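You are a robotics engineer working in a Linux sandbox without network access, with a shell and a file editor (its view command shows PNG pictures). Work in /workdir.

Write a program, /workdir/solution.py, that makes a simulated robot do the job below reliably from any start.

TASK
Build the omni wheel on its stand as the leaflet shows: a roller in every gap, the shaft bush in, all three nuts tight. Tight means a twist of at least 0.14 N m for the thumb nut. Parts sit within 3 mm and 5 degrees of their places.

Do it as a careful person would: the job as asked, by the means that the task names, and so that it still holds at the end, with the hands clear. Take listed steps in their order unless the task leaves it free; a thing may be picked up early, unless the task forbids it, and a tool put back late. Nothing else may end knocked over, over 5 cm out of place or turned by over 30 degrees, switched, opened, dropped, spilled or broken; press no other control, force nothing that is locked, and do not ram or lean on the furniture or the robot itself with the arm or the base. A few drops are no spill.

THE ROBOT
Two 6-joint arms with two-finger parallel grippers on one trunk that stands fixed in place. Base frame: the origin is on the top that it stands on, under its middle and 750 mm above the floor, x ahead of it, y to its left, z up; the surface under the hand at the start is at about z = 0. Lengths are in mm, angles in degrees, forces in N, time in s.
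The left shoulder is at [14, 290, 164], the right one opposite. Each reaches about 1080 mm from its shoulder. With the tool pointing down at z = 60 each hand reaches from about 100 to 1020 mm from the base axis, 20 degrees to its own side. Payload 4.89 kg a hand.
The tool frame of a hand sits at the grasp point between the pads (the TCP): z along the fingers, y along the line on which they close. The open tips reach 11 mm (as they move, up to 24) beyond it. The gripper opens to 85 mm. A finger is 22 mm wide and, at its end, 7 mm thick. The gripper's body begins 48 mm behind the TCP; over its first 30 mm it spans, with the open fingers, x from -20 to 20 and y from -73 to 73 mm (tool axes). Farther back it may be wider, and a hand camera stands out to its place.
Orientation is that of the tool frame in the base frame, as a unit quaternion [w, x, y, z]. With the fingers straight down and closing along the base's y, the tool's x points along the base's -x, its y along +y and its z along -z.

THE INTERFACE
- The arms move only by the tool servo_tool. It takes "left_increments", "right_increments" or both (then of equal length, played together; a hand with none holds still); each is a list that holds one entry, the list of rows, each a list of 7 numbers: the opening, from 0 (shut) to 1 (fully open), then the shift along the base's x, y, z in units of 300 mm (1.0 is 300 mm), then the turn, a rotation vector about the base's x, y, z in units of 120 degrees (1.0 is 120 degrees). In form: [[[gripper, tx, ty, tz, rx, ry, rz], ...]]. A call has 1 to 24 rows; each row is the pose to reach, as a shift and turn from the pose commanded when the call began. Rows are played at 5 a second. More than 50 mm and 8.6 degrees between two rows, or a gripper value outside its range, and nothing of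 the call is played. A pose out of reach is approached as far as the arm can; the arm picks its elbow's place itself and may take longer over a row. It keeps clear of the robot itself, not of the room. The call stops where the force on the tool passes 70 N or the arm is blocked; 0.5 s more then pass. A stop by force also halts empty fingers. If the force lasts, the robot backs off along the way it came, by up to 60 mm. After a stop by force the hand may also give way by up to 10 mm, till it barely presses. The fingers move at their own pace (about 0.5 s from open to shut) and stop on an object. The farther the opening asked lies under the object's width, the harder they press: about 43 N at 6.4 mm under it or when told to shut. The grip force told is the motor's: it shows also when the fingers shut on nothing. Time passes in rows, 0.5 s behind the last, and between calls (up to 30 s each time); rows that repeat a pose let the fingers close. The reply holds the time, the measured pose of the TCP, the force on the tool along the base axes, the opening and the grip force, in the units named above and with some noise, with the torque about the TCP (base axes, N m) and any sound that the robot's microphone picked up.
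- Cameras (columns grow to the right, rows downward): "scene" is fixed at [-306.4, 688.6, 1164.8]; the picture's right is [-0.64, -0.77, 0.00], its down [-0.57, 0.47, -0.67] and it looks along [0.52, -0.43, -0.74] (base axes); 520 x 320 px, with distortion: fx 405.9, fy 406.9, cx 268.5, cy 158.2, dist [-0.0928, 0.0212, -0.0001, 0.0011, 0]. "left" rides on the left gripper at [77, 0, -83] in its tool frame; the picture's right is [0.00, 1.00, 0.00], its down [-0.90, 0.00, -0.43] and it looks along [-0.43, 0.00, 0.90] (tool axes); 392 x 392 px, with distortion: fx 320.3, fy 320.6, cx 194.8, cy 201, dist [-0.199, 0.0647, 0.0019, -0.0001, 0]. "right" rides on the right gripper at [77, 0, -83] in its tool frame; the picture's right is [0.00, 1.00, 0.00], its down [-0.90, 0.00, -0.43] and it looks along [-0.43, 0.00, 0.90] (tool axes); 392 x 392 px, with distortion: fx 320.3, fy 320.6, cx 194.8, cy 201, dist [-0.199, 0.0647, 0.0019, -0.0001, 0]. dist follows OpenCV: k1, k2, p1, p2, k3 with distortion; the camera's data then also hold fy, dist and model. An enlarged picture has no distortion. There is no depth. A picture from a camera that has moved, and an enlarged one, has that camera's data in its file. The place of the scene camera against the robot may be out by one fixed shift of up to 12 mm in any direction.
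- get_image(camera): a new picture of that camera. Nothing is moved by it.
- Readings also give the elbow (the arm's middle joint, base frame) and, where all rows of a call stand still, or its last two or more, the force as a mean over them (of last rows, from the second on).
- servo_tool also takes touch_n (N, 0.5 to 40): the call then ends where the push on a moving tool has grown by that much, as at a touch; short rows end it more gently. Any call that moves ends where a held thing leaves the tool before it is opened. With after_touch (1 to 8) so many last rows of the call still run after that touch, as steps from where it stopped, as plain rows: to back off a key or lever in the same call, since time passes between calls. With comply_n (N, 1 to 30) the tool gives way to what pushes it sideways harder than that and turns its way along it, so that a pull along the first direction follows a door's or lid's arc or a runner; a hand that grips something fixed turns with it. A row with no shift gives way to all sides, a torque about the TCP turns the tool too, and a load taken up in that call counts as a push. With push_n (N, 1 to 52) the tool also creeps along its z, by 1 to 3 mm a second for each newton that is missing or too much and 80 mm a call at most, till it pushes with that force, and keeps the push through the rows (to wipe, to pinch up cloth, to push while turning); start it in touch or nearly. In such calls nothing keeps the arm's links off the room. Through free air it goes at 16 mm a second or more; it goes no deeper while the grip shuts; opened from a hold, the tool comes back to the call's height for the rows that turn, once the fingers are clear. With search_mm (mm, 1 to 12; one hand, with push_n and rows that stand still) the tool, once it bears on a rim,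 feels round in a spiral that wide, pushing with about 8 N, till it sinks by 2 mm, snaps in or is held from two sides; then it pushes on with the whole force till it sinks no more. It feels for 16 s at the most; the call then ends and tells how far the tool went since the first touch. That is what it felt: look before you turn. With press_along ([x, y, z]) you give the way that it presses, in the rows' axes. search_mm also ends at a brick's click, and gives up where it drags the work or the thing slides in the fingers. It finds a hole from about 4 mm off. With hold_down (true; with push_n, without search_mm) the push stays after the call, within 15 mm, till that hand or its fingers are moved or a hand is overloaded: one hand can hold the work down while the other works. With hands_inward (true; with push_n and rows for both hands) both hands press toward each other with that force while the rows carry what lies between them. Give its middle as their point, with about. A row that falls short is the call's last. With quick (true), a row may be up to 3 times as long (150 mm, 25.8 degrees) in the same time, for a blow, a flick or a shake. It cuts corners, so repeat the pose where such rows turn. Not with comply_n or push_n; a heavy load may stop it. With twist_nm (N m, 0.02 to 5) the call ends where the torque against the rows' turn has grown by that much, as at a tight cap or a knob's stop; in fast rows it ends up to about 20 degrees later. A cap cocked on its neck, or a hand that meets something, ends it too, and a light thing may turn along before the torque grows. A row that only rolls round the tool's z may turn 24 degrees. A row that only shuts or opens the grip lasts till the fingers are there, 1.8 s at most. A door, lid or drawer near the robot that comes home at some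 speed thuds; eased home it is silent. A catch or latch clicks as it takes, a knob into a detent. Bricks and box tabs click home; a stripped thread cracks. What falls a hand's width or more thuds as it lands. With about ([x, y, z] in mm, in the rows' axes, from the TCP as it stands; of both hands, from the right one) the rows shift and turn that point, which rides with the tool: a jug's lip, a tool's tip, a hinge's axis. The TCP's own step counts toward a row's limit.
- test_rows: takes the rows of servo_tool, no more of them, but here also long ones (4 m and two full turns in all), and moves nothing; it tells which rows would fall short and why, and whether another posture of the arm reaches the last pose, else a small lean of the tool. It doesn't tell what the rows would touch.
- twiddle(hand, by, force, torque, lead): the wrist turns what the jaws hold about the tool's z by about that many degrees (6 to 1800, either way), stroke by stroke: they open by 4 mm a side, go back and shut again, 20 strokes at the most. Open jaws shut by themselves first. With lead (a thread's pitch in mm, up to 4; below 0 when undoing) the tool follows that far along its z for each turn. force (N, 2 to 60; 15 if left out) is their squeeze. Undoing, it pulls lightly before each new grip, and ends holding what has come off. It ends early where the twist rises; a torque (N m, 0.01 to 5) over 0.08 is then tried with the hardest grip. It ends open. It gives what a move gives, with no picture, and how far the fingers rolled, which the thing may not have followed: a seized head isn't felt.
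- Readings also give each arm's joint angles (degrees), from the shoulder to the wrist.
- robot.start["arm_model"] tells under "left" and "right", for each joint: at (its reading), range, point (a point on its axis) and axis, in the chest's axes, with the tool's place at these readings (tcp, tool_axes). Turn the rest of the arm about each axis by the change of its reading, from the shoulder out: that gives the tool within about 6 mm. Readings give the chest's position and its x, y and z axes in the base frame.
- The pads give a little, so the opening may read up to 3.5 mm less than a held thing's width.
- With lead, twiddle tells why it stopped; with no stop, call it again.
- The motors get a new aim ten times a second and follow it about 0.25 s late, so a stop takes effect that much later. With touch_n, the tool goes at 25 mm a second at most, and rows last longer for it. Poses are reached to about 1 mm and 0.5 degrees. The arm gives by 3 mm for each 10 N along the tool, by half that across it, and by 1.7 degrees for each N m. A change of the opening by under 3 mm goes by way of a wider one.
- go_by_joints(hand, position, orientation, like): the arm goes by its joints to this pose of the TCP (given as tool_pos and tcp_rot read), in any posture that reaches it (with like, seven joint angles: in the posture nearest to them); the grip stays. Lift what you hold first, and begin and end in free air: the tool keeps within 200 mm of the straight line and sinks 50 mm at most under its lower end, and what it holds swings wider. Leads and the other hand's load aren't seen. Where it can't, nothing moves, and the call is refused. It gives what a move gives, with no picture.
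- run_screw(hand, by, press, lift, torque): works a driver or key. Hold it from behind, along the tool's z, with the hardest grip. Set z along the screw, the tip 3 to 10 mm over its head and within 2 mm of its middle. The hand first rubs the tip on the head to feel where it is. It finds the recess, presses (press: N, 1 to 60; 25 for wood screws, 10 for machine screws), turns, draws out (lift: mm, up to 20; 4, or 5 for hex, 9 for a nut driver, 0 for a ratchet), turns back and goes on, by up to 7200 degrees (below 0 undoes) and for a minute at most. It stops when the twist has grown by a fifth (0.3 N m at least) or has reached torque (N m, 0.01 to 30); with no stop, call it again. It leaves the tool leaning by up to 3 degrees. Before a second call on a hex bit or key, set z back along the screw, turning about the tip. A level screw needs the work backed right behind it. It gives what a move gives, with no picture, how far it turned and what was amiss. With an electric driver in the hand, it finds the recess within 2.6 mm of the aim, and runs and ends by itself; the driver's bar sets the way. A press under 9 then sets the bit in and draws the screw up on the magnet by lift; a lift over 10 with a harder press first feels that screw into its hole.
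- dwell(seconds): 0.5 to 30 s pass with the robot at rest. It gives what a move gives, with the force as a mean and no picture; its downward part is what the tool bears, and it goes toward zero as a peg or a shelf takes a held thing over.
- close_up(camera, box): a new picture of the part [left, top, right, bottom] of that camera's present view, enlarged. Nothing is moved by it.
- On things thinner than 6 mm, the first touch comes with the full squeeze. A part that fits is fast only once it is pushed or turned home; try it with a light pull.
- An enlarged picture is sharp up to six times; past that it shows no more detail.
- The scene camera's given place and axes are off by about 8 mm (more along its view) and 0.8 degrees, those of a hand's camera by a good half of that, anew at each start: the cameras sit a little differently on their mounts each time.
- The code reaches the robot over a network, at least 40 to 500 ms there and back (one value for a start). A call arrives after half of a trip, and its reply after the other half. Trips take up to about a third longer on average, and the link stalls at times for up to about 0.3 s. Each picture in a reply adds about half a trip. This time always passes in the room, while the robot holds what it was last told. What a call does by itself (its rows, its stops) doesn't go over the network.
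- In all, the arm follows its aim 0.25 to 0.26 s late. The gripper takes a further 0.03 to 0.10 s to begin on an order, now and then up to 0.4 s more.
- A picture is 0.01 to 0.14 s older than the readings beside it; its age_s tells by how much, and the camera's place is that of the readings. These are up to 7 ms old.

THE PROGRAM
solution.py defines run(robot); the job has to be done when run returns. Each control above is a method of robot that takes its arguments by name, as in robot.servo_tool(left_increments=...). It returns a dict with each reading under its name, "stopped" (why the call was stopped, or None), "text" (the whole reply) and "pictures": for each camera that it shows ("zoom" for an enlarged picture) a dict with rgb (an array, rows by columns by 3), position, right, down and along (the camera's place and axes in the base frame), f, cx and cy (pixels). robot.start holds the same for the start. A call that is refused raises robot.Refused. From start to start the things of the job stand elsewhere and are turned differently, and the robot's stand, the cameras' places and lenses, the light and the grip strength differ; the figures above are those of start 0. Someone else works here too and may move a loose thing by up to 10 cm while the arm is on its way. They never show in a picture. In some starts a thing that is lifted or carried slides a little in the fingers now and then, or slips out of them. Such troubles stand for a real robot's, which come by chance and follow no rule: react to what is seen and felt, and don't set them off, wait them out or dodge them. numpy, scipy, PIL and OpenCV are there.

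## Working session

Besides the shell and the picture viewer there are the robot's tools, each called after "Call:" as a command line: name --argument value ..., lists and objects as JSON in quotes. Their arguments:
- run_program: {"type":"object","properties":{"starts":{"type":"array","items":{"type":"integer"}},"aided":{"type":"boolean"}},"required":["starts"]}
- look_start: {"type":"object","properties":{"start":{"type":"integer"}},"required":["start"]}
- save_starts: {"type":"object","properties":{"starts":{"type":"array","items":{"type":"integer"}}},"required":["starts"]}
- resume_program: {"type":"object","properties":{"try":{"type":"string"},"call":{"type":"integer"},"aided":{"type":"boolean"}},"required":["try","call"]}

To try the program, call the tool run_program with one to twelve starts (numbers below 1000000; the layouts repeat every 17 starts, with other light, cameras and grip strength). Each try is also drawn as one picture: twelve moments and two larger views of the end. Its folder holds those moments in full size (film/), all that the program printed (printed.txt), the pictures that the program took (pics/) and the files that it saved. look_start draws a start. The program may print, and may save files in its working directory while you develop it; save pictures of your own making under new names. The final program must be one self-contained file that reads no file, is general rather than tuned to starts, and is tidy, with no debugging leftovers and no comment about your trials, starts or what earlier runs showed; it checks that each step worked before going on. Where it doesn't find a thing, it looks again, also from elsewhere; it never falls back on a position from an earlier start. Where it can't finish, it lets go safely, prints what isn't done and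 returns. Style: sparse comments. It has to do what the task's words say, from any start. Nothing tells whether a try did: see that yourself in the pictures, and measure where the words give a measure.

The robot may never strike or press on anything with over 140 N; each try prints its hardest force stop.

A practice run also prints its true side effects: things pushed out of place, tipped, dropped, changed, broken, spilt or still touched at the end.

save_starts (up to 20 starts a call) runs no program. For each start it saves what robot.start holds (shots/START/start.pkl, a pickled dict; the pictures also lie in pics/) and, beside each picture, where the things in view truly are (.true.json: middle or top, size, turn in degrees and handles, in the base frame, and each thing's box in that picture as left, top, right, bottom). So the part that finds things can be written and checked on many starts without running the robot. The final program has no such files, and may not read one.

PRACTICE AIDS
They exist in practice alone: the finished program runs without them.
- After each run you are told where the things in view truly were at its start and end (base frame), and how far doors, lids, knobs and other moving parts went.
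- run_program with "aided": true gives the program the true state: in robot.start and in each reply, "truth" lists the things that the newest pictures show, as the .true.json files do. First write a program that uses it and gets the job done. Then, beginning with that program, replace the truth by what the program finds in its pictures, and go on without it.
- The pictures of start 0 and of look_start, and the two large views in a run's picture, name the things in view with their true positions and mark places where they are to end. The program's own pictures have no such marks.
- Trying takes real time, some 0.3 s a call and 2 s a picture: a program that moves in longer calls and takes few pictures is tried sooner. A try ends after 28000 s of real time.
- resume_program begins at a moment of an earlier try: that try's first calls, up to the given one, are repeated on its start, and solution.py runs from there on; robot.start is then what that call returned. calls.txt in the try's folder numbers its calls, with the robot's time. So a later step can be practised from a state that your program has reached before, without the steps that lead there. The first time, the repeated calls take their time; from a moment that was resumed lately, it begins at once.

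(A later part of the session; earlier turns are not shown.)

```bash
cd /workdir/dev; wc -l src/*.py; cat build.py; cat devhooks.py; cat ed.py; ls runs ../runs 2>/dev/null | tail -30
```

```text
  127 src/a_geometry.py
  207 src/b_shapes.py
  278 src/c_vision.py
  140 src/d_table.py
  227 src/e_arm.py
   79 src/e_grasps.py
  372 src/f_job.py
 1430 total
"""build.py [final] | [RUN STEP] [extra.py]"""
import sys,glob,base64,zlib,pickle,os
d=os.path.dirname(os.path.abspath(__file__)); a=sys.argv[1:]
s=''.join(open(f).read() for f in sorted(glob.glob(d+'/src/*.py')))
if a!=['final']:
    s+=open(d+'/devhooks.py').read()
    if a and a[-1].endswith('.py'): s+=open(a.pop()).read()
    if a:
        z=open(f'{d}/../runs/{a[0]}/state{a[1]}.z','rb').read(); s+=f'\n_BLOB = {base64.b64encode(z)!r}\n'; print('resume at call',pickle.loads(zlib.decompress(z))['n'])
compile(s,'solution.py','exec'); open(d+'/../solution.py','w').write(s); print(len(s.splitlines()),'lines')

# ---- dev hooks
import pickle, time as _time, base64, traceback, builtins
np.set_printoptions(precision=2, suppress=True, linewidth=200)
_LOG = open('log.txt', 'w'); _N = [0]; _T = [0]; _T0 = _time.time()
def log(*a): builtins.print(f'[{_N[0]} {_T[0]:.0f}s]', *a, file=_LOG, flush=True)
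def print(*a): log('PRINT', *a); builtins.print(*a)
def desc(T): return 'None' if T is None else f"{T[:3,3].round(2)} tilt {tilt_of(T):.1f} ax {heading_of(T[:3,2]):.0f} yaw {heading_of(T[:3,0]):.1f}"
class _Spy:
    def __init__(s, r): s.__dict__['r'] = r
    def __getattr__(s, k):
        f = getattr(s.r, k)
        if k in ('start', 'Refused'): return f
        def g(**kw):
            rep = f(**kw); _N[0] += 1; _T[0] = rep.get('time', _T[0])
            extra = [l for l in rep['text'].split('\n') if not l.startswith(('left_', 'right_', 'time', 'chest', 'left joints', 'right joints', 'taken')) and 'times; it has' not in l and 'every row is in reach' not in l]
            h = 'left' if 'left_increments' in kw or kw.get('hand') == 'left' else 'right'
            if extra or rep['stopped']: log('      <', k, {a: b for a, b in kw.items() if 'incr' not in a}, ' | '.join(extra)[:400 if k == 'twiddle' else 110], '| STOP' if rep['stopped'] else '', rep.get(h + '_tool_pos', ''), rep.get(h + '_ft_force', ''), rep.get(h + '_width', ''))
            return rep
        return g
_photo = Arm.photograph; _vinit = View.__init__
def _vi(s, picture, camera, width): _vinit(s, picture, camera, width); s.raw = picture
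View.__init__ = _vi
def _ph(s, target=None, radius=None):
    v = _photo(s, target, radius); v.n = _N[0]
    with open('views.pkl', 'ab') as f:
        pic = dict(v.raw); pic['rgb'] = cv2.imencode('.png', np.asarray(pic['rgb']))[1]
        pickle.dump(dict(n=_N[0], hand=s.side, pic=pic, width=s.width, error=s.error, white=s.white, target=target, shift=s.camera_shift, pose=s.pose), f)
    return v
Arm.photograph = _ph
_fit = fit
def fit(views, shape, guess, *a, **k):
    pose, score = _fit(views, shape, guess, *a, **k)
    who = traceback.extract_stack(limit=2)[0].name
    if who not in ('spot', 'recognise', 'chart'):
        log('  fit', who, shape.name, [v.n for v in views], desc(pose), 'd', (pose - guess)[:3, 3], turn_of(pose @ inv(guess)).round(1), f'score {score:.2f}')
        with open('fits.pkl', 'ab') as f: pickle.dump((who, shape.name, [v.n for v in views], guess, pose, score, [(s.name, p) for s, p in k.get('others', ())]), f)
    return pose, score
def _wrap(cls, name, before=None, after=None):
    f = getattr(cls, name)
    def g(*a, **k):
        if before: before(*a, **k)
        r = f(*a, **k)
        if after: after(r, *a, **k)
        return r
    setattr(cls, name, g)
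def _examined(r, s, arm, shape, place, spread, *a):
    log('  examine', arm.side, shape.name, place.round(1), spread, [v.n for v in r[2]], '->', desc(r[0]), f'score {r[1]:.2f}')
    with open('fits.pkl', 'ab') as f: pickle.dump(('examine', shape.name, [v.n for v in r[2]], frame(place), r[0], r[1], [(q.name, p) for q, p in s.table.around(place, shape.radius + spread)]), f)
_wrap(Scout, 'examine', after=_examined)
_wrap(Scout, 'calibrate', after=lambda r, s, arm, g: log('calibrate', arm.side, desc(r), arm.error[:3, 3], turn_of(arm.error), arm.tool_shift))
_wrap(Scout, 'map_table', after=lambda r, s, st: [log('  map', i.shape.name, desc(i.pose)) for i in s.table.loose])
_wrap(Job, 'plan', after=lambda r, s, arm, item, seat: log('  plan', 'seat' if r[1] is seat else 'REST ' + desc(r[1]), 'pick', arm.angles(item.pose @ r[0].tool).round(), 'put', arm.angles(r[2]).round(), r[0].tool[:3, 3]))
_wrap(Arm, 'grip', after=lambda r, s, o: log(f'  grip {o:.1f} -> {s.width}', s.pose[:3, 3], 'err', (s.pose - s.aim)[:3, 3], 'F', s.force))
_SH = {s.name: s for s in (STAND, BLUE, GREY, ORANGE, WHITE, ROLLER, BUSH, NUT)}
def _dump(job, shape):
    log('=== STEP', len(job.table.built), shape.name, f'real {_time.time() - _T0:.0f}')
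    items = lambda L: [dict(vars(i), shape=i.shape.name) for i in L]
    st = dict(arms=[{k: v for k, v in vars(a).items() if k not in ('robot', 'table')} for a in job.arms], stand=job.scout.stand, loose=items(job.table.loose), built=items(job.table.built), floor=job.table.floor, clutter=job.table.clutter, n=_N[0])
    import zlib; open(f'state{len(job.table.built)}.z', 'wb').write(zlib.compress(pickle.dumps(st)))
_wrap(Job, 'install', before=_dump)
def _restore(job, blob):
    import zlib; st = pickle.loads(zlib.decompress(base64.b64decode(blob)))
    for a, d in zip(job.arms, st['arms']): vars(a).update(d)
    def items(L):
        out = []
        for d in L: i = Item(None, None); vars(i).update(d); i.shape = _SH[d['shape']]; out.append(i)
        return out
    job.scout.stand = st['stand']; t = job.table; t.loose, t.built, t.floor, t.clutter = items(st['loose']), items(st['built']), st['floor'], st['clutter']; t.refresh(); _N[0] = st['n']
_BLOB = None
_begin = Scout.begin; _build = Job.build
def _b(job):
    if _BLOB is None: return _build(job)
    _restore(job, _BLOB); Scout.begin = lambda s: None; done = len(job.table.built) - 1; inst = Job.install; cnt = itertools.count()
    Job.install = lambda s, shape: inst(s, shape) if next(cnt) >= done else None
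    return _build(job)
Job.build = _b
_run = run
def run(robot):
    try: _run(_Spy(robot))
    except Exception: log(traceback.format_exc()); builtins.print(traceback.format_exc()[-100:])
    log('END', f'real {_time.time() - _T0:.0f}')
def sub(p,a,b):
    s=open(p).read(); assert s.count(a)==1,(p,a,s.count(a)); open(p,'w').write(s.replace(a,b))
def between(p,a,b,new):
    s=open(p).read(); i=s.index(a); j=s.index(b,i) if b else len(s); open(p,'w').write(s[:i]+new+s[j:])
A,B,C,D,Ea,Eg,F=['/workdir/dev/src/'+n+'.py' for n in 'a_geometry b_shapes c_vision d_table e_arm e_grasps f_job'.split()]
005_start0
005_start1
005_start2
005_start3
005_start4
005_start5
005_start6
005_start7
005_start8
006_start10
006_start11
006_start12
006_start13
006_start14
006_start15
006_start16
006_start9
007_start0
008_start0
009_start1
009_start14
009_start15
009_start5
010_start2
011_start2
012_start2
013_start2
014_start2
015_start2
x
```

```bash
cd /workdir/dev; cat src/a_geometry.py src/b_shapes.py
```

```text
"""Builds the omni wheel: blue carrier, rollers, grey cover, orange carrier, rollers, white cover, bush, nuts.

Lengths are in mm and angles in degrees; poses are 4 x 4 matrices in the base frame.
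"""
import functools
import itertools

import cv2
import numpy as np
from numpy.linalg import inv, norm
from scipy import ndimage
from scipy.spatial.transform import Rotation

UP = np.array([0.0, 0.0, 1.0])


class Failed(Exception):
    """A step cannot be finished."""


    """An attempt went wrong and can be repeated."""


# ---------------------------------------------------------------- geometry

def frame(place=(0, 0, 0), turn=(0, 0, 0)):
    pose = np.eye(4)
    pose[:3, :3] = cv2.Rodrigues(np.radians(np.array(turn, float)))[0]
    pose[:3, 3] = place
    return pose


def spin(angle):
    return frame(turn=(0, 0, angle))


def rise(height):
    return frame((0, 0, height))


def at(pose, points):
    return np.asarray(points, float) @ pose[:3, :3].T + pose[:3, 3]


def turn_of(pose):
    return Rotation.from_matrix(pose[:3, :3]).as_rotvec(degrees=True)


def unit(vectors):
    return vectors / np.maximum(norm(vectors, axis=-1, keepdims=True), 1e-9)


def angle_between(a, b):
    return np.degrees(np.arctan2(norm(np.cross(a, b)), np.dot(a, b)))


def swing(a, b):
    """The shortest turn that takes direction a to direction b."""
    return unit(np.cross(a, b) + [1e-9, 0, 0]) * angle_between(a, b)


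def nudged(pose, shift=(0, 0, 0), turn=(0, 0, 0)):
    """The pose shifted, and turned about its own origin, along the base axes."""
    result = frame(turn=turn) @ pose
    result[:3, 3] = pose[:3, 3] + shift
    return result


def distance(a, b):
    return norm(a[:3, 3] - b[:3, 3])


def tilt_of(pose):
    return angle_between(pose[:3, 2], UP)


def heading_of(vector):
    return np.degrees(np.arctan2(vector[1], vector[0]))


def levelled(pose):
    return frame(pose[:3, 3]) @ spin(heading_of(pose[:3, 0]))


def wrapped(angle, period=360):
    return (angle + period / 2) % period - period / 2


def lattice(*axes):
    return np.stack(np.meshgrid(*axes, indexing='ij'), -1).astype(float)


def box_depth(points, low, high):
    depth = np.minimum(points - low, high - points)
    return np.minimum(np.minimum(depth[..., 0], depth[..., 1]), depth[..., 2])


def line(a, b, count):
    """Edge samples, each a point and a tangent."""
    along = np.subtract(b, a, dtype=float)
    points = a + np.outer((np.arange(count) + 0.5) / count, along)
    return np.hstack([points, np.tile(unit(along), (count, 1))])


def ring(centre, radius, count, start=0, end=360):
    angle = np.radians(start + (np.arange(count) + 0.5) / count * (end - start))
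    cos, sin = np.cos(angle), np.sin(angle)
    return np.hstack([centre + radius * np.stack([cos, sin, 0 * cos], 1), np.stack([-sin, cos, 0 * cos], 1)])


def carried(pose, edges):
    return np.hstack([at(pose, edges[:, :3]), edges[:, 3:] @ pose[:3, :3].T])


def repeated(edges, times):
    edges = np.vstack(edges)
    return np.vstack([carried(spin(360 * k / times), edges) for k in range(times)])


def flanks(meridian, eye, centre=(0, 0, 0)):
    """The two outlines of a surface that is swept by turning a meridian (in the x-z plane) about z."""
    sight = eye - centre
    half = np.degrees(np.arccos(min(1, meridian[:, 0].mean() / max(norm(sight[:2]), 1e-6))))
    return np.vstack([carried(frame(centre, (0, 0, heading_of(sight) + side * half)), meridian) for side in (1, -1)])


# ---------------------------------------------------------------- the parts' shapes and colours

STUD_CIRCLE = 28.0
STUD_TOP = 96.0
FLANGE_TOP = 34.0
ROLLER_CIRCLE = 50.0
ROLLER_SINK = 3.0
STUDS = [at(spin(120 * k), (STUD_CIRCLE, 0, 0)) for k in range(3)]


def ramp(value, low, high):
    return np.clip((value - low) / (high - low), 0, 1)


def blue(r, g, b):
    return ramp(b / r, 1.3, 1.7)


def orange(r, g, b):
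    return ramp(r / g, 1.35, 1.55) * ramp(g / b, 1.1, 1.4)


def brass(r, g, b):
    return ramp(g / b, 1.6, 2.0) * ramp(r / g, 1.65, 1.45)


def neutral(r, g, b):
    return ramp(np.abs(np.log(r / b)), 0.4, 0.22)


def pale(r, g, b):
    return neutral(r, g, b) * ramp(g, 0.25, 0.35)


def dark(r, g, b):
    return neutral(r, g, b) * ramp(g, 0.62, 0.45)


def steel(r, g, b):
    return ramp(np.abs(np.log(r / b)), 0.55, 0.3) * ramp(g, 0.22, 0.4)


def wood(r, g, b):
    return ramp(np.log(r / b), 0.2, 0.3)


def lying(step, span=360, tilt=90):
    return [spin(yaw) @ frame(turn=(0, tilt, 0)) for yaw in np.arange(0, span, step)]


def all_ways(step, span=180):
    turns = []
    for tilt in np.arange(0, span + 1, step):
        count = max(1, round(360 * np.sin(np.radians(tilt)) / step))
        turns += lying(360 / count, tilt=tilt)
    return turns


class Shape:
    """A rigid part.

    edges: samples of its sharp edges; spots: points that show its colour; radius: its reach from its origin;
    grain: the mm a pixel at which it is searched for; rests: its resting attitudes, each with the origin's height;
    attitudes: all attitudes in which it may be met; alike: the turns that leave it the same;
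    marks: small features that tell near-symmetric poses apart.
    """
    marks = None

    def outline(self, eye):
        return self.edges

    def skin(self):
        """Points that cover the surface."""
        steps = np.arange(-self.radius, self.radius, 1.2)
        points = lattice(steps, steps, steps[np.abs(steps) < 64]).reshape(-1, 3)
        return points[np.abs(self.depth(points) - 0.5) < 0.7]

    def lowest(self, pose):
        return at(pose, self.skin)[:, 2].min()


class Holes(Shape):
    def __init__(self, part, edges):
        self.colour, self.spots, self.depth, self.edges = part.colour, part.spots, part.depth, np.vstack(edges)


class Plate(Shape):
    """Origin in the middle of the top face, x toward a stud hole."""
    radius, grain, width = 62, 1.6, 73.0
    alike = [spin(yaw) for yaw in (0, 120, 240)]

    def __init__(self, name, colour, thickness, first_gap, notched):
        self.name, self.colour, self.thickness, self.first_gap = name, colour, thickness, first_gap
        rim = []
        for z, count in ((0, 6), (-thickness, 3)):
            rim += [line((36.5, -15, z), (36.5, 15, z), count), ring((0, 0, z), 60, count, 16.5, 43.5)]
            end = 46 if notched and z == 0 else 57
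            rim += [line((37.5, y, z), (end, y, z), count // 2 + 1) for y in (16.1, -16.1)]
        if notched:
            for side in (1, -1):
                rim.append(line((47.5, side * 22.7, 0), (52.5, side * 22.7, 0), 1))
                rim += [line((x, side * 17, 0), (x, side * 22, 0), 1) for x in (46.6, 53.6)]
        self.spots = ring((0, 0, 0), 20, 8)[:, :3]
        self.marks = Holes(self, [ring(stud, 3.6, 10) for stud in STUDS])
        self.edges = np.vstack([carried(spin(first_gap), repeated(rim, 6)), ring((0, 0, 0), 14.05, 24),
                                self.marks.edges])
        self.attitudes = [spin(yaw) for yaw in range(0, 120, 4)]
        self.rests = [(self.attitudes, thickness)]

    def depth(self, points):
        x, y, z = np.moveaxis(points, -1, 0)
        radius = np.hypot(x, y)
        angle = np.radians(wrapped(np.degrees(np.arctan2(y, x)) - self.first_gap, 60))
        beside_gap = np.maximum(36.5 - radius * np.cos(angle), radius * np.abs(np.sin(angle)) - 16.1)
        return np.minimum.reduce([60 - radius, radius - 14.05, beside_gap, -z, z + self.thickness])


class Round(Shape):
    """A turned part with its origin in the middle of its axis z. Sections are (z0, r0, z1, r1), rings (z, r)."""
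    alike = [spin(yaw) for yaw in range(0, 360, 15)]

    def __init__(self, name, colour, grain, width, sections, rings, spots, rests, attitudes):
        self.name, self.colour, self.grain, self.width = name, colour, grain, width
        self.spots, self.rests, self.attitudes = np.array(spots, float), rests, attitudes
        self.profile = np.array(sections, float).reshape(-1, 2)
        self.half = self.profile[-1, 0]
        self.radius = norm(self.profile, axis=1).max()
        pitch = 2.4 * grain
        self.edges = np.vstack([ring((0, 0, z), r, max(10, round(2 * np.pi * r / pitch))) for z, r in rings])
        self.meridian = np.vstack([line((r0, 0, z0), (r1, 0, z1), max(1, round((z1 - z0) / pitch)))
                                   for z0, r0, z1, r1 in sections])

    def outline(self, eye):
        return np.vstack([self.edges, flanks(self.meridian, eye)])

    def depth(self, points):
        x, y, z = np.moveaxis(points, -1, 0)
        return np.minimum(np.interp(z, *self.profile.T) - np.hypot(x, y), self.half - np.abs(z))


class Stand(Shape):
    """Origin in the middle of the flange's top, x toward a stud."""
    name, radius, grain = 'stand', 100, 2.2
    colour = staticmethod(dark)

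    def __init__(self):
        self.base = 12 - FLANGE_TOP
        self.edges = np.vstack([repeated([line((65, -62, self.base), (65, 62, self.base), 14)], 4),
                                ring((0, 0, 0), 35, 48)])
        self.stud = line((2.9, 0, 3), (2.9, 0, 46), 9)
        self.spots = ring((0, 0, self.base), 75, 4)[:, :3]
        self.attitudes = [spin(yaw) for yaw in range(0, 90, 3)]
        self.rests = [(self.attitudes, FLANGE_TOP)]

    def outline(self, eye):
        return np.vstack([self.edges] + [flanks(self.stud, eye, centre) for centre in STUDS])

    def depth(self, points):
        x, y, z = np.moveaxis(points, -1, 0)
        base = box_depth(points, np.array([-65, -65, -FLANGE_TOP]), np.array([65, 65, self.base]))
        flange = np.minimum(35 - np.hypot(x, y), 3 - np.abs(z + 3))
        from_stud = np.minimum.reduce([np.hypot(x - sx, y - sy) for sx, sy, _ in STUDS])
        return np.maximum.reduce([base, flange, np.minimum(2.9 - from_stud, STUD_TOP - FLANGE_TOP - z)])


class Board(Shape):
    """One of the two kit boards; origin in the middle of the top face."""
    colour = staticmethod(wood)
    size = np.array([150, 155, 0])
    rails = [(x - 2, x + 2, -148, 148, 16) for x in (-14.5, 24.5, 70.5, 109.5)]

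    def __init__(self):
        x, y, _ = self.size
        self.edges = repeated([line((x, -y, 0), (x, y, 0), 40), line((-x, y, 0), (x, y, 0), 40)], 2)
        self.spots = lattice([-110, -60, 48], [-100, -30, 30, 100], [0]).reshape(-1, 3)

    def depth(self, points):
        return box_depth(points, -self.size - 8 * UP, self.size)


STAND, BOARD = Stand(), Board()
BLUE = Plate('blue carrier', blue, 16, 30, True)
GREY = Plate('grey cover', pale, 10, 30, False)
ORANGE = Plate('orange carrier', orange, 16, 0, True)
WHITE = Plate('white cover', pale, 10, 0, False)
UPRIGHT, INVERTED = frame(), frame(turn=(180, 0, 0))
ROLLER = Round('roller', dark, 1.0, 24.0,
               sections=[(-22, 2.5, -15, 2.5), (-15, 10, -9, 11.3), (-9, 11.3, -3, 11.95), (-3, 11.95, 3, 11.95),
                         (3, 11.95, 9, 11.3), (9, 11.3, 15, 10), (15, 2.5, 22, 2.5)],
               rings=[(-22, 2.3), (-15, 10), (15, 10), (22, 2.3)],
               spots=lattice([-5, 5], [-5, 5], [-9, 9]).reshape(-1, 3),
               rests=[(lying(10, 180), 14)], attitudes=all_ways(15, 90))
ROLLER.alike = Round.alike + [INVERTED @ turn for turn in Round.alike]
BUSH = Round('bush', steel, 1.1, 32.0,
             sections=[(-31, 13.65, 19, 13.65), (19, 16, 31, 16)],
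             rings=[(-30, 13.65), (19, 16), (30.8, 15.9), (31, 4), (-31, 4)],
             spots=np.vstack([ring((0, 0, z), 9, 4)[:, :3] for z in (-18, 4, 25)]),
             rests=[([UPRIGHT, INVERTED], 31), (lying(10, tilt=87), 15)], attitudes=all_ways(15))
BUSH.marks = Holes(BUSH, [ring((0, 0, z), 4, 32) for z in (31, -31)])
NUT = Round('nut', brass, 0.7, 20.0,
            sections=[(-8, 7, -4, 7), (-4, 10, 8, 10)],
            rings=[(-7.8, 6.9), (-3.5, 10.1), (7.4, 10), (8, 9.4), (8, 3.9), (-8, 3.7)],
            spots=ring((0, 0, 2), 6.5, 6)[:, :3],
            rests=[([UPRIGHT] + lying(30), 9)], attitudes=all_ways(18))
```

```bash
cd /workdir/dev; cat src/c_vision.py
```

```text
# ---------------------------------------------------------------- seeing

CAMERA = frame((77, 0, -83), (0, -25.5, 0)) @ spin(90)
SIGHT_STEPS = np.array([0.7, 1.5, 2.5, 4, 6, 9, 12, 16, 20, 25, 31, 38, 46, 55])


def tip_reach(width):
    """How far the finger tips stand beyond the TCP at this opening."""
    return np.sqrt(57.15 ** 2 - (width / 2 - 4.9) ** 2) - 33.1


def finger_boxes(width):
    """Boxes in the tool frame round the pad, its back and the links of the finger on the +y side."""
    tip, y = tip_reach(width), width / 2
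    return np.array([[(-11, y, tip - 38), (11, y + 7.5, tip)],
                     [(-9, y + 7, tip - 38), (9, y + 14, tip - 6)],
                     [(-19.5, y + 1, tip - 55), (19.5, y + 33, tip - 37)]])


class View:
    """One picture of a hand camera."""

    def __init__(self, picture, camera, width):
        self.camera, self.width = camera, width
        self.image = cv2.GaussianBlur(np.asarray(picture['rgb'], np.float32), (0, 0), 0.8)
        self.told = frame(picture['position'])
        axes = np.array([picture['right'], picture['down'], picture['along']]).T
        self.told[:3, :3] = Rotation.from_matrix(axes).as_matrix()
        self.focal = np.array([picture['f'], picture.get('fy', picture['f'])])
        self.centre = np.array([picture['cx'], picture['cy']])
        self.distortion = picture.get('dist', np.zeros(5))

    @property
    def pose(self):
        return frame(self.camera.camera_shift) @ self.told @ self.camera.error

    @property
    def tool(self):
        return frame(self.camera.camera_shift) @ self.told @ inv(CAMERA)

    @property
    def eye(self):
        return self.pose[:3, 3]

    def project(self, points):
        return self.pixels(at(inv(self.pose), points))

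    def pixels(self, local):
        x, y = np.moveaxis(local[..., :2] / np.maximum(local[..., 2:], 1), -1, 0)
        k1, k2, p1, p2, k3 = self.distortion
        r2 = np.minimum(x * x + y * y, 1.5)
        scale = 1 + r2 * (k1 + r2 * (k2 + r2 * k3))
        bent = np.stack([x * scale + 2 * p1 * x * y + p2 * (r2 + 2 * x * x),
                         y * scale + 2 * p2 * x * y + p1 * (r2 + 2 * y * y)], -1)
        return bent * self.focal + self.centre

    def sample(self, points, image=None):
        """The picture's values at a two-dimensional array of points."""
        return cv2.remap(self.image if image is None else image, self.project(points).astype(np.float32), None,
                         cv2.INTER_LINEAR, borderMode=cv2.BORDER_REPLICATE)

    def tint(self, values):
        """Red, green and blue as shares of the table's."""
        return np.moveaxis((values + 4) / (self.camera.white + 4), -1, 0)

    def shows(self, points):
        """Which points lie in the picture and not behind the fingers."""
        pixels = self.project(points)
        shown = ((pixels > 3) & (pixels < np.array(self.image.shape[1::-1]) - 4)).all(-1)
        to_tool = inv(self.tool)
        eye = at(to_tool, self.eye)
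        rays = at(to_tool, points) - eye + 1e-9
        for box in finger_boxes(self.width) + np.array([(-0.8, -0.3, 0), (0.8, 1, 0.8)]):
            for side in (1, -1):
                a, b = [(corner * (1, side, 1) - eye) / rays for corner in box]
                enter, leave = np.minimum(a, b).max(-1), np.maximum(a, b).min(-1)
                shown &= (enter > leave) | (enter > 1) | (leave < 0)
        return shown


def seen_edges(shape, pose, eye, others=()):
    """Points on the edges that show from the eye, the directions across them, and their weights."""
    local_eye = at(inv(pose), eye)
    edges = shape.outline(local_eye)
    points = edges[:, :3]
    sight = unit(local_eye - points)
    across = np.cross(edges[:, 3:], sight)
    way = points[:, None] + SIGHT_STEPS[:, None] * sight[:, None]
    open_to_eye = shape.depth(way).max(1) < 0.2
    for other, other_pose in others:
        open_to_eye &= other.depth(at(inv(other_pose) @ pose, way[:, 1:])).max(1) < -0.2
    crease = shape.depth(points - 1.5 * sight) > 0.1
    weight = norm(across, axis=1) * np.where(crease, 0.5, 1) * open_to_eye
    keep = weight > 0.12
    return at(pose, points[keep]), unit(across[keep]) @ pose[:3, :3].T, weight[keep]


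def match_edges(view, shape, pose, reach, others=()):
    """For each edge point: the offset of the nearest edge in the picture, and how distinct that is."""
    eye = view.eye
    points, across, weight = seen_edges(shape, pose, eye, others)
    shown = view.shows(points)
    points, across, weight = points[shown], across[shown], weight[shown]
    if not len(points):
        return points, across, weight, weight, weight
    pixel = norm(pose[:3, 3] - eye) / view.focal[0]
    step = max(reach / 10, 0.35 * pixel)
    offsets = np.arange(-11, 12) * step
    half = max(step, 1.2 * pixel)
    along = np.cross(across, unit(points - eye)) * 1.5 * pixel
    change = 0
    for slide, side in itertools.product((-1, 0, 1), (-1, 1)):
        probes = (points + slide * along)[:, None] + (offsets + side * half)[:, None] * across[:, None]
        change = change + side * np.sqrt(view.sample(probes) + 8)
    size = norm(change, axis=2)
    distinct = size ** 2 / (size ** 2 + 1.5 ** 2)
    peak = (size[:, 1:-1] >= size[:, 2:]) & (size[:, 1:-1] > size[:, :-2])
    merit = peak * (distinct * size ** 0.25)[:, 1:-1] * np.exp(-(offsets[1:-1] / reach) ** 2)
    row, best = np.arange(len(points)), merit.argmax(1) + 1
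    before, top, after = size[row, best - 1], size[row, best], size[row, best + 1]
    fine = np.clip(0.5 * (after - before) / np.maximum(2 * top - before - after, 1e-6), -1, 1)
    return points, across, weight, offsets[best] + fine * step, distinct[row, best] * peak[row, best - 1]


def edge_equations(view, shape, pose, reach, others=()):
    """Weighted linear equations for a small move of the part (six columns) and of the camera (six more)."""
    points, across, weight, offset, distinct = match_edges(view, shape, pose, reach, others)
    gain = np.sqrt(weight * distinct / (1 + (offset / (0.4 * reach)) ** 2)) / max(0.5, 0.5 * reach)
    axes = view.pose[:3, :3]
    columns = np.hstack([across, np.radians(np.cross(points - pose[:3, 3], across)),
                         -across @ axes, -np.radians(np.cross(points - view.eye, across)) @ axes])
    return columns * gain[:, None], offset * gain


def agreement(view, shape, pose, others=()):
    """From 0 to 1: how well the picture bears out this pose of the part."""
    _, _, weight, offset, distinct = match_edges(view, shape, pose, 0.8, others)
    if weight.sum() < 8:
        return 0.0
    slack = max(0.45, 0.8 * norm(pose[:3, 3] - view.eye) / view.focal[0])
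    edges = (weight * distinct * np.exp(-0.5 * (offset / slack) ** 2)).sum() / weight.sum()
    spots = at(pose, shape.spots)
    spots = spots[view.shows(spots)]
    colour = shape.colour(*view.tint(view.sample(spots[None]))).mean() if len(spots) else 1
    return edges * min(1, 0.2 + 1.2 * colour)


def fit(views, shape, guess, reach=3.0, slack=(10, 10, 10, 20, 20, 20), axes=UPRIGHT, others=()):
    """The pose near the guess that suits the pictures best, and its lowest agreement.

    slack tells how far the guess may be off, in shift and turn along the axes.
    """
    pose, stiffness = guess, np.diag(1 / np.array(slack, float)) @ np.kron(np.eye(2), axes[:3, :3].T)
    for reach in np.geomspace(reach, 0.6, 7).repeat([2, 1, 1, 1, 1, 1, 2]):
        parts = [edge_equations(view, shape, pose, reach, others) for view in views]
        gone = np.r_[pose[:3, 3] - guess[:3, 3], turn_of(pose @ inv(guess))]
        step = np.linalg.lstsq(np.vstack([a[:, :6] for a, _ in parts] + [stiffness]),
                               np.concatenate([b for _, b in parts] + [-stiffness @ gone]), rcond=None)[0]
        pose = nudged(pose, step[:3], step[3:])
    return pose, min(agreement(view, shape, pose, others) for view in views)


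def fit_with_camera(views, shape, pose, reach):
    """Like fit, but also finds how the camera sits on its mount."""
    camera = views[0].camera
    stiffness = np.hstack([np.zeros((6, 6)), np.diag([0.1] * 3 + [0.5] * 3)])
    for reach in np.geomspace(reach, 0.7, 14):
        parts = [edge_equations(view, shape, pose, reach) for view in views]
        gone = np.r_[np.zeros(6), camera.error[:3, 3], turn_of(camera.error)]
        step = np.linalg.lstsq(np.vstack([a for a, _ in parts] + [stiffness]),
                               np.concatenate([b for _, b in parts] + [-stiffness @ gone]), rcond=None)[0]
        pose = nudged(pose, step[:3], step[3:6])
        camera.error = camera.error @ frame(step[6:9], step[9:])
    return pose, min(agreement(view, shape, pose) for view in views)


class Patch:
    """A part of a picture, redrawn square to the line of sight, in which outlines are looked for."""

    def __init__(self, view, shape, places):
        self.shape, self.eye, self.middle = shape, view.eye, places.mean(0)
        self.axes = frame(turn=swing(UP, self.eye - self.middle))[:3, :3]
        self.margin = int(1.15 * shape.radius / shape.grain) + 2
        cells = self.cells(places)
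        spread = np.abs(cells).max()
        self.places = tuple((cells + spread).T)
        steps = np.arange(-spread - self.margin, spread + self.margin + 1) * shape.grain
        values = view.sample(self.middle + lattice(steps, steps) @ self.axes[:, :2].T)
        self.colour = shape.colour(*view.tint(values)).astype(np.float32)
        smooth = cv2.GaussianBlur(np.sqrt(values + 8), (0, 0), 0.7)
        du, dv = np.gradient(smooth, axis=(0, 1))
        uu, vv, uv = (du * du).sum(2), (dv * dv).sum(2), (du * dv).sum(2)
        power = uu + vv
        self.field = np.dstack([uu - vv, 2 * uv]) / (0.5 * power + 0.5 * cv2.dilate(power, None) + 0.03)[..., None]

    def cells(self, points):
        local = (points - self.eye) @ self.axes
        return np.rint(local[:, :2] / -local[:, 2:] * norm(self.eye - self.middle) / self.shape.grain).astype(int)

    def scores(self, attitude):
        pose = frame(self.middle) @ attitude
        points, across, weight = seen_edges(self.shape, pose, self.eye)
        u, v = unit(across @ self.axes[:, :2]).T
        template = np.zeros((2 * self.margin + 1, 2 * self.margin + 1, 2), np.float32)
        cells = np.clip(self.cells(points) + self.margin, 0, 2 * self.margin)
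        np.add.at(template, tuple(cells.T), np.stack([u * u - v * v, 2 * u * v], 1) * (weight / weight.sum())[:, None])
        edges = cv2.matchTemplate(self.field, template, cv2.TM_CCORR)
        spots = self.cells(at(pose, self.shape.spots)) + self.margin
        colour = np.mean([self.colour[a:a + len(edges), b:b + len(edges)] for a, b in spots], 0)
        return (edges * ramp(colour, 0.25, 0.85))[self.places]


def search(views, shape, middle, spread, heights, attitudes, count):
    """The likeliest poses of a part within spread of the middle, as (score, pose), best first."""
    steps = np.arange(-spread, spread + 0.1, shape.grain)
    grid = lattice(middle[0] + steps, middle[1] + steps, heights)
    places = grid.reshape(-1, 3)
    coarse = grid[::4, ::4, len(heights) // 2]
    patches, shown = [], []
    for view in views:
        mask = view.shows(coarse)
        if mask.any():
            patches.append(Patch(view, shape, places))
            shown.append(mask.repeat(4, 0).repeat(4, 1)[:len(steps), :len(steps)].repeat(len(heights)))
    if not any(cv2.blur(patch.colour, (9, 9)).max() > 0.4 for patch in patches):
        return []
    share = np.array(shown) / np.maximum(np.sum(shown, 0), min(1.3, len(views)))
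    found = []
    for attitude in attitudes:
        scores = sum(part * patch.scores(attitude) for part, patch in zip(share, patches)).reshape(grid.shape[:3])
        flat = scores.max(2).astype(np.float32)
        for i, j in np.argwhere((flat >= cv2.dilate(flat, np.ones((13, 13), np.uint8))) & (flat > 0.12)):
            found.append((flat[i, j], grid[i, j, scores[i, j].argmax()], attitude))
    found.sort(key=lambda entry: -entry[0])
    return [(score, frame(place) @ attitude) for score, place, attitude in found[:count]]


def distinct_finds(found, apart):
    kept = []
    for score, pose in sorted(found, key=lambda entry: -entry[0]):
        if all(norm(pose[:2, 3] - other[:2, 3]) > apart for _, other in kept):
            kept.append((score, pose))
    return kept


def sweep(views, shape, area):
    """Where in the area (x0, x1, y0, y1) such parts seem to rest, as (score, pose)."""
    spread = 65 * shape.grain ** 0.5
    xs, ys = [np.linspace(low + spread, high - spread, int(np.ceil((high - low) / (2 * spread))))
              for low, high in (area[:2], area[2:])]
    found = []
    for attitudes, height in shape.rests:
        finds = [find for middle in itertools.product(xs, ys) for find in
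                 search(nearest_views(views, middle), shape, middle, spread, height + np.array([0, 4, 8]), attitudes, 80)]
        found += distinct_finds(finds, max(17, 0.9 * shape.radius))
    return found


def nearest_views(views, place):
    return sorted(views, key=lambda view: norm(view.eye[:2] - place[:2]))[:3]


def recognise(views, shape, finds, others=()):
    """Refines the best of the finds that differ from each other; returns the best pose and its agreement."""
    guesses = []
    for _, pose in finds:
        if len(guesses) < 8 and all(distance(pose, other) > 6 or norm(turn_of(pose @ inv(other))) > 22
                                    for other in guesses):
            guesses.append(pose)
    results = [(None, 0)]
    for guess in guesses:
        pose, score = fit(views, shape, guess, others=others)
        if isinstance(shape, Plate):
            score = min(score, 0.1 + max(agreement(view, shape.marks, pose, others) for view in views))
        results.append((pose, score))
    return max(results, key=lambda result: result[1])
```

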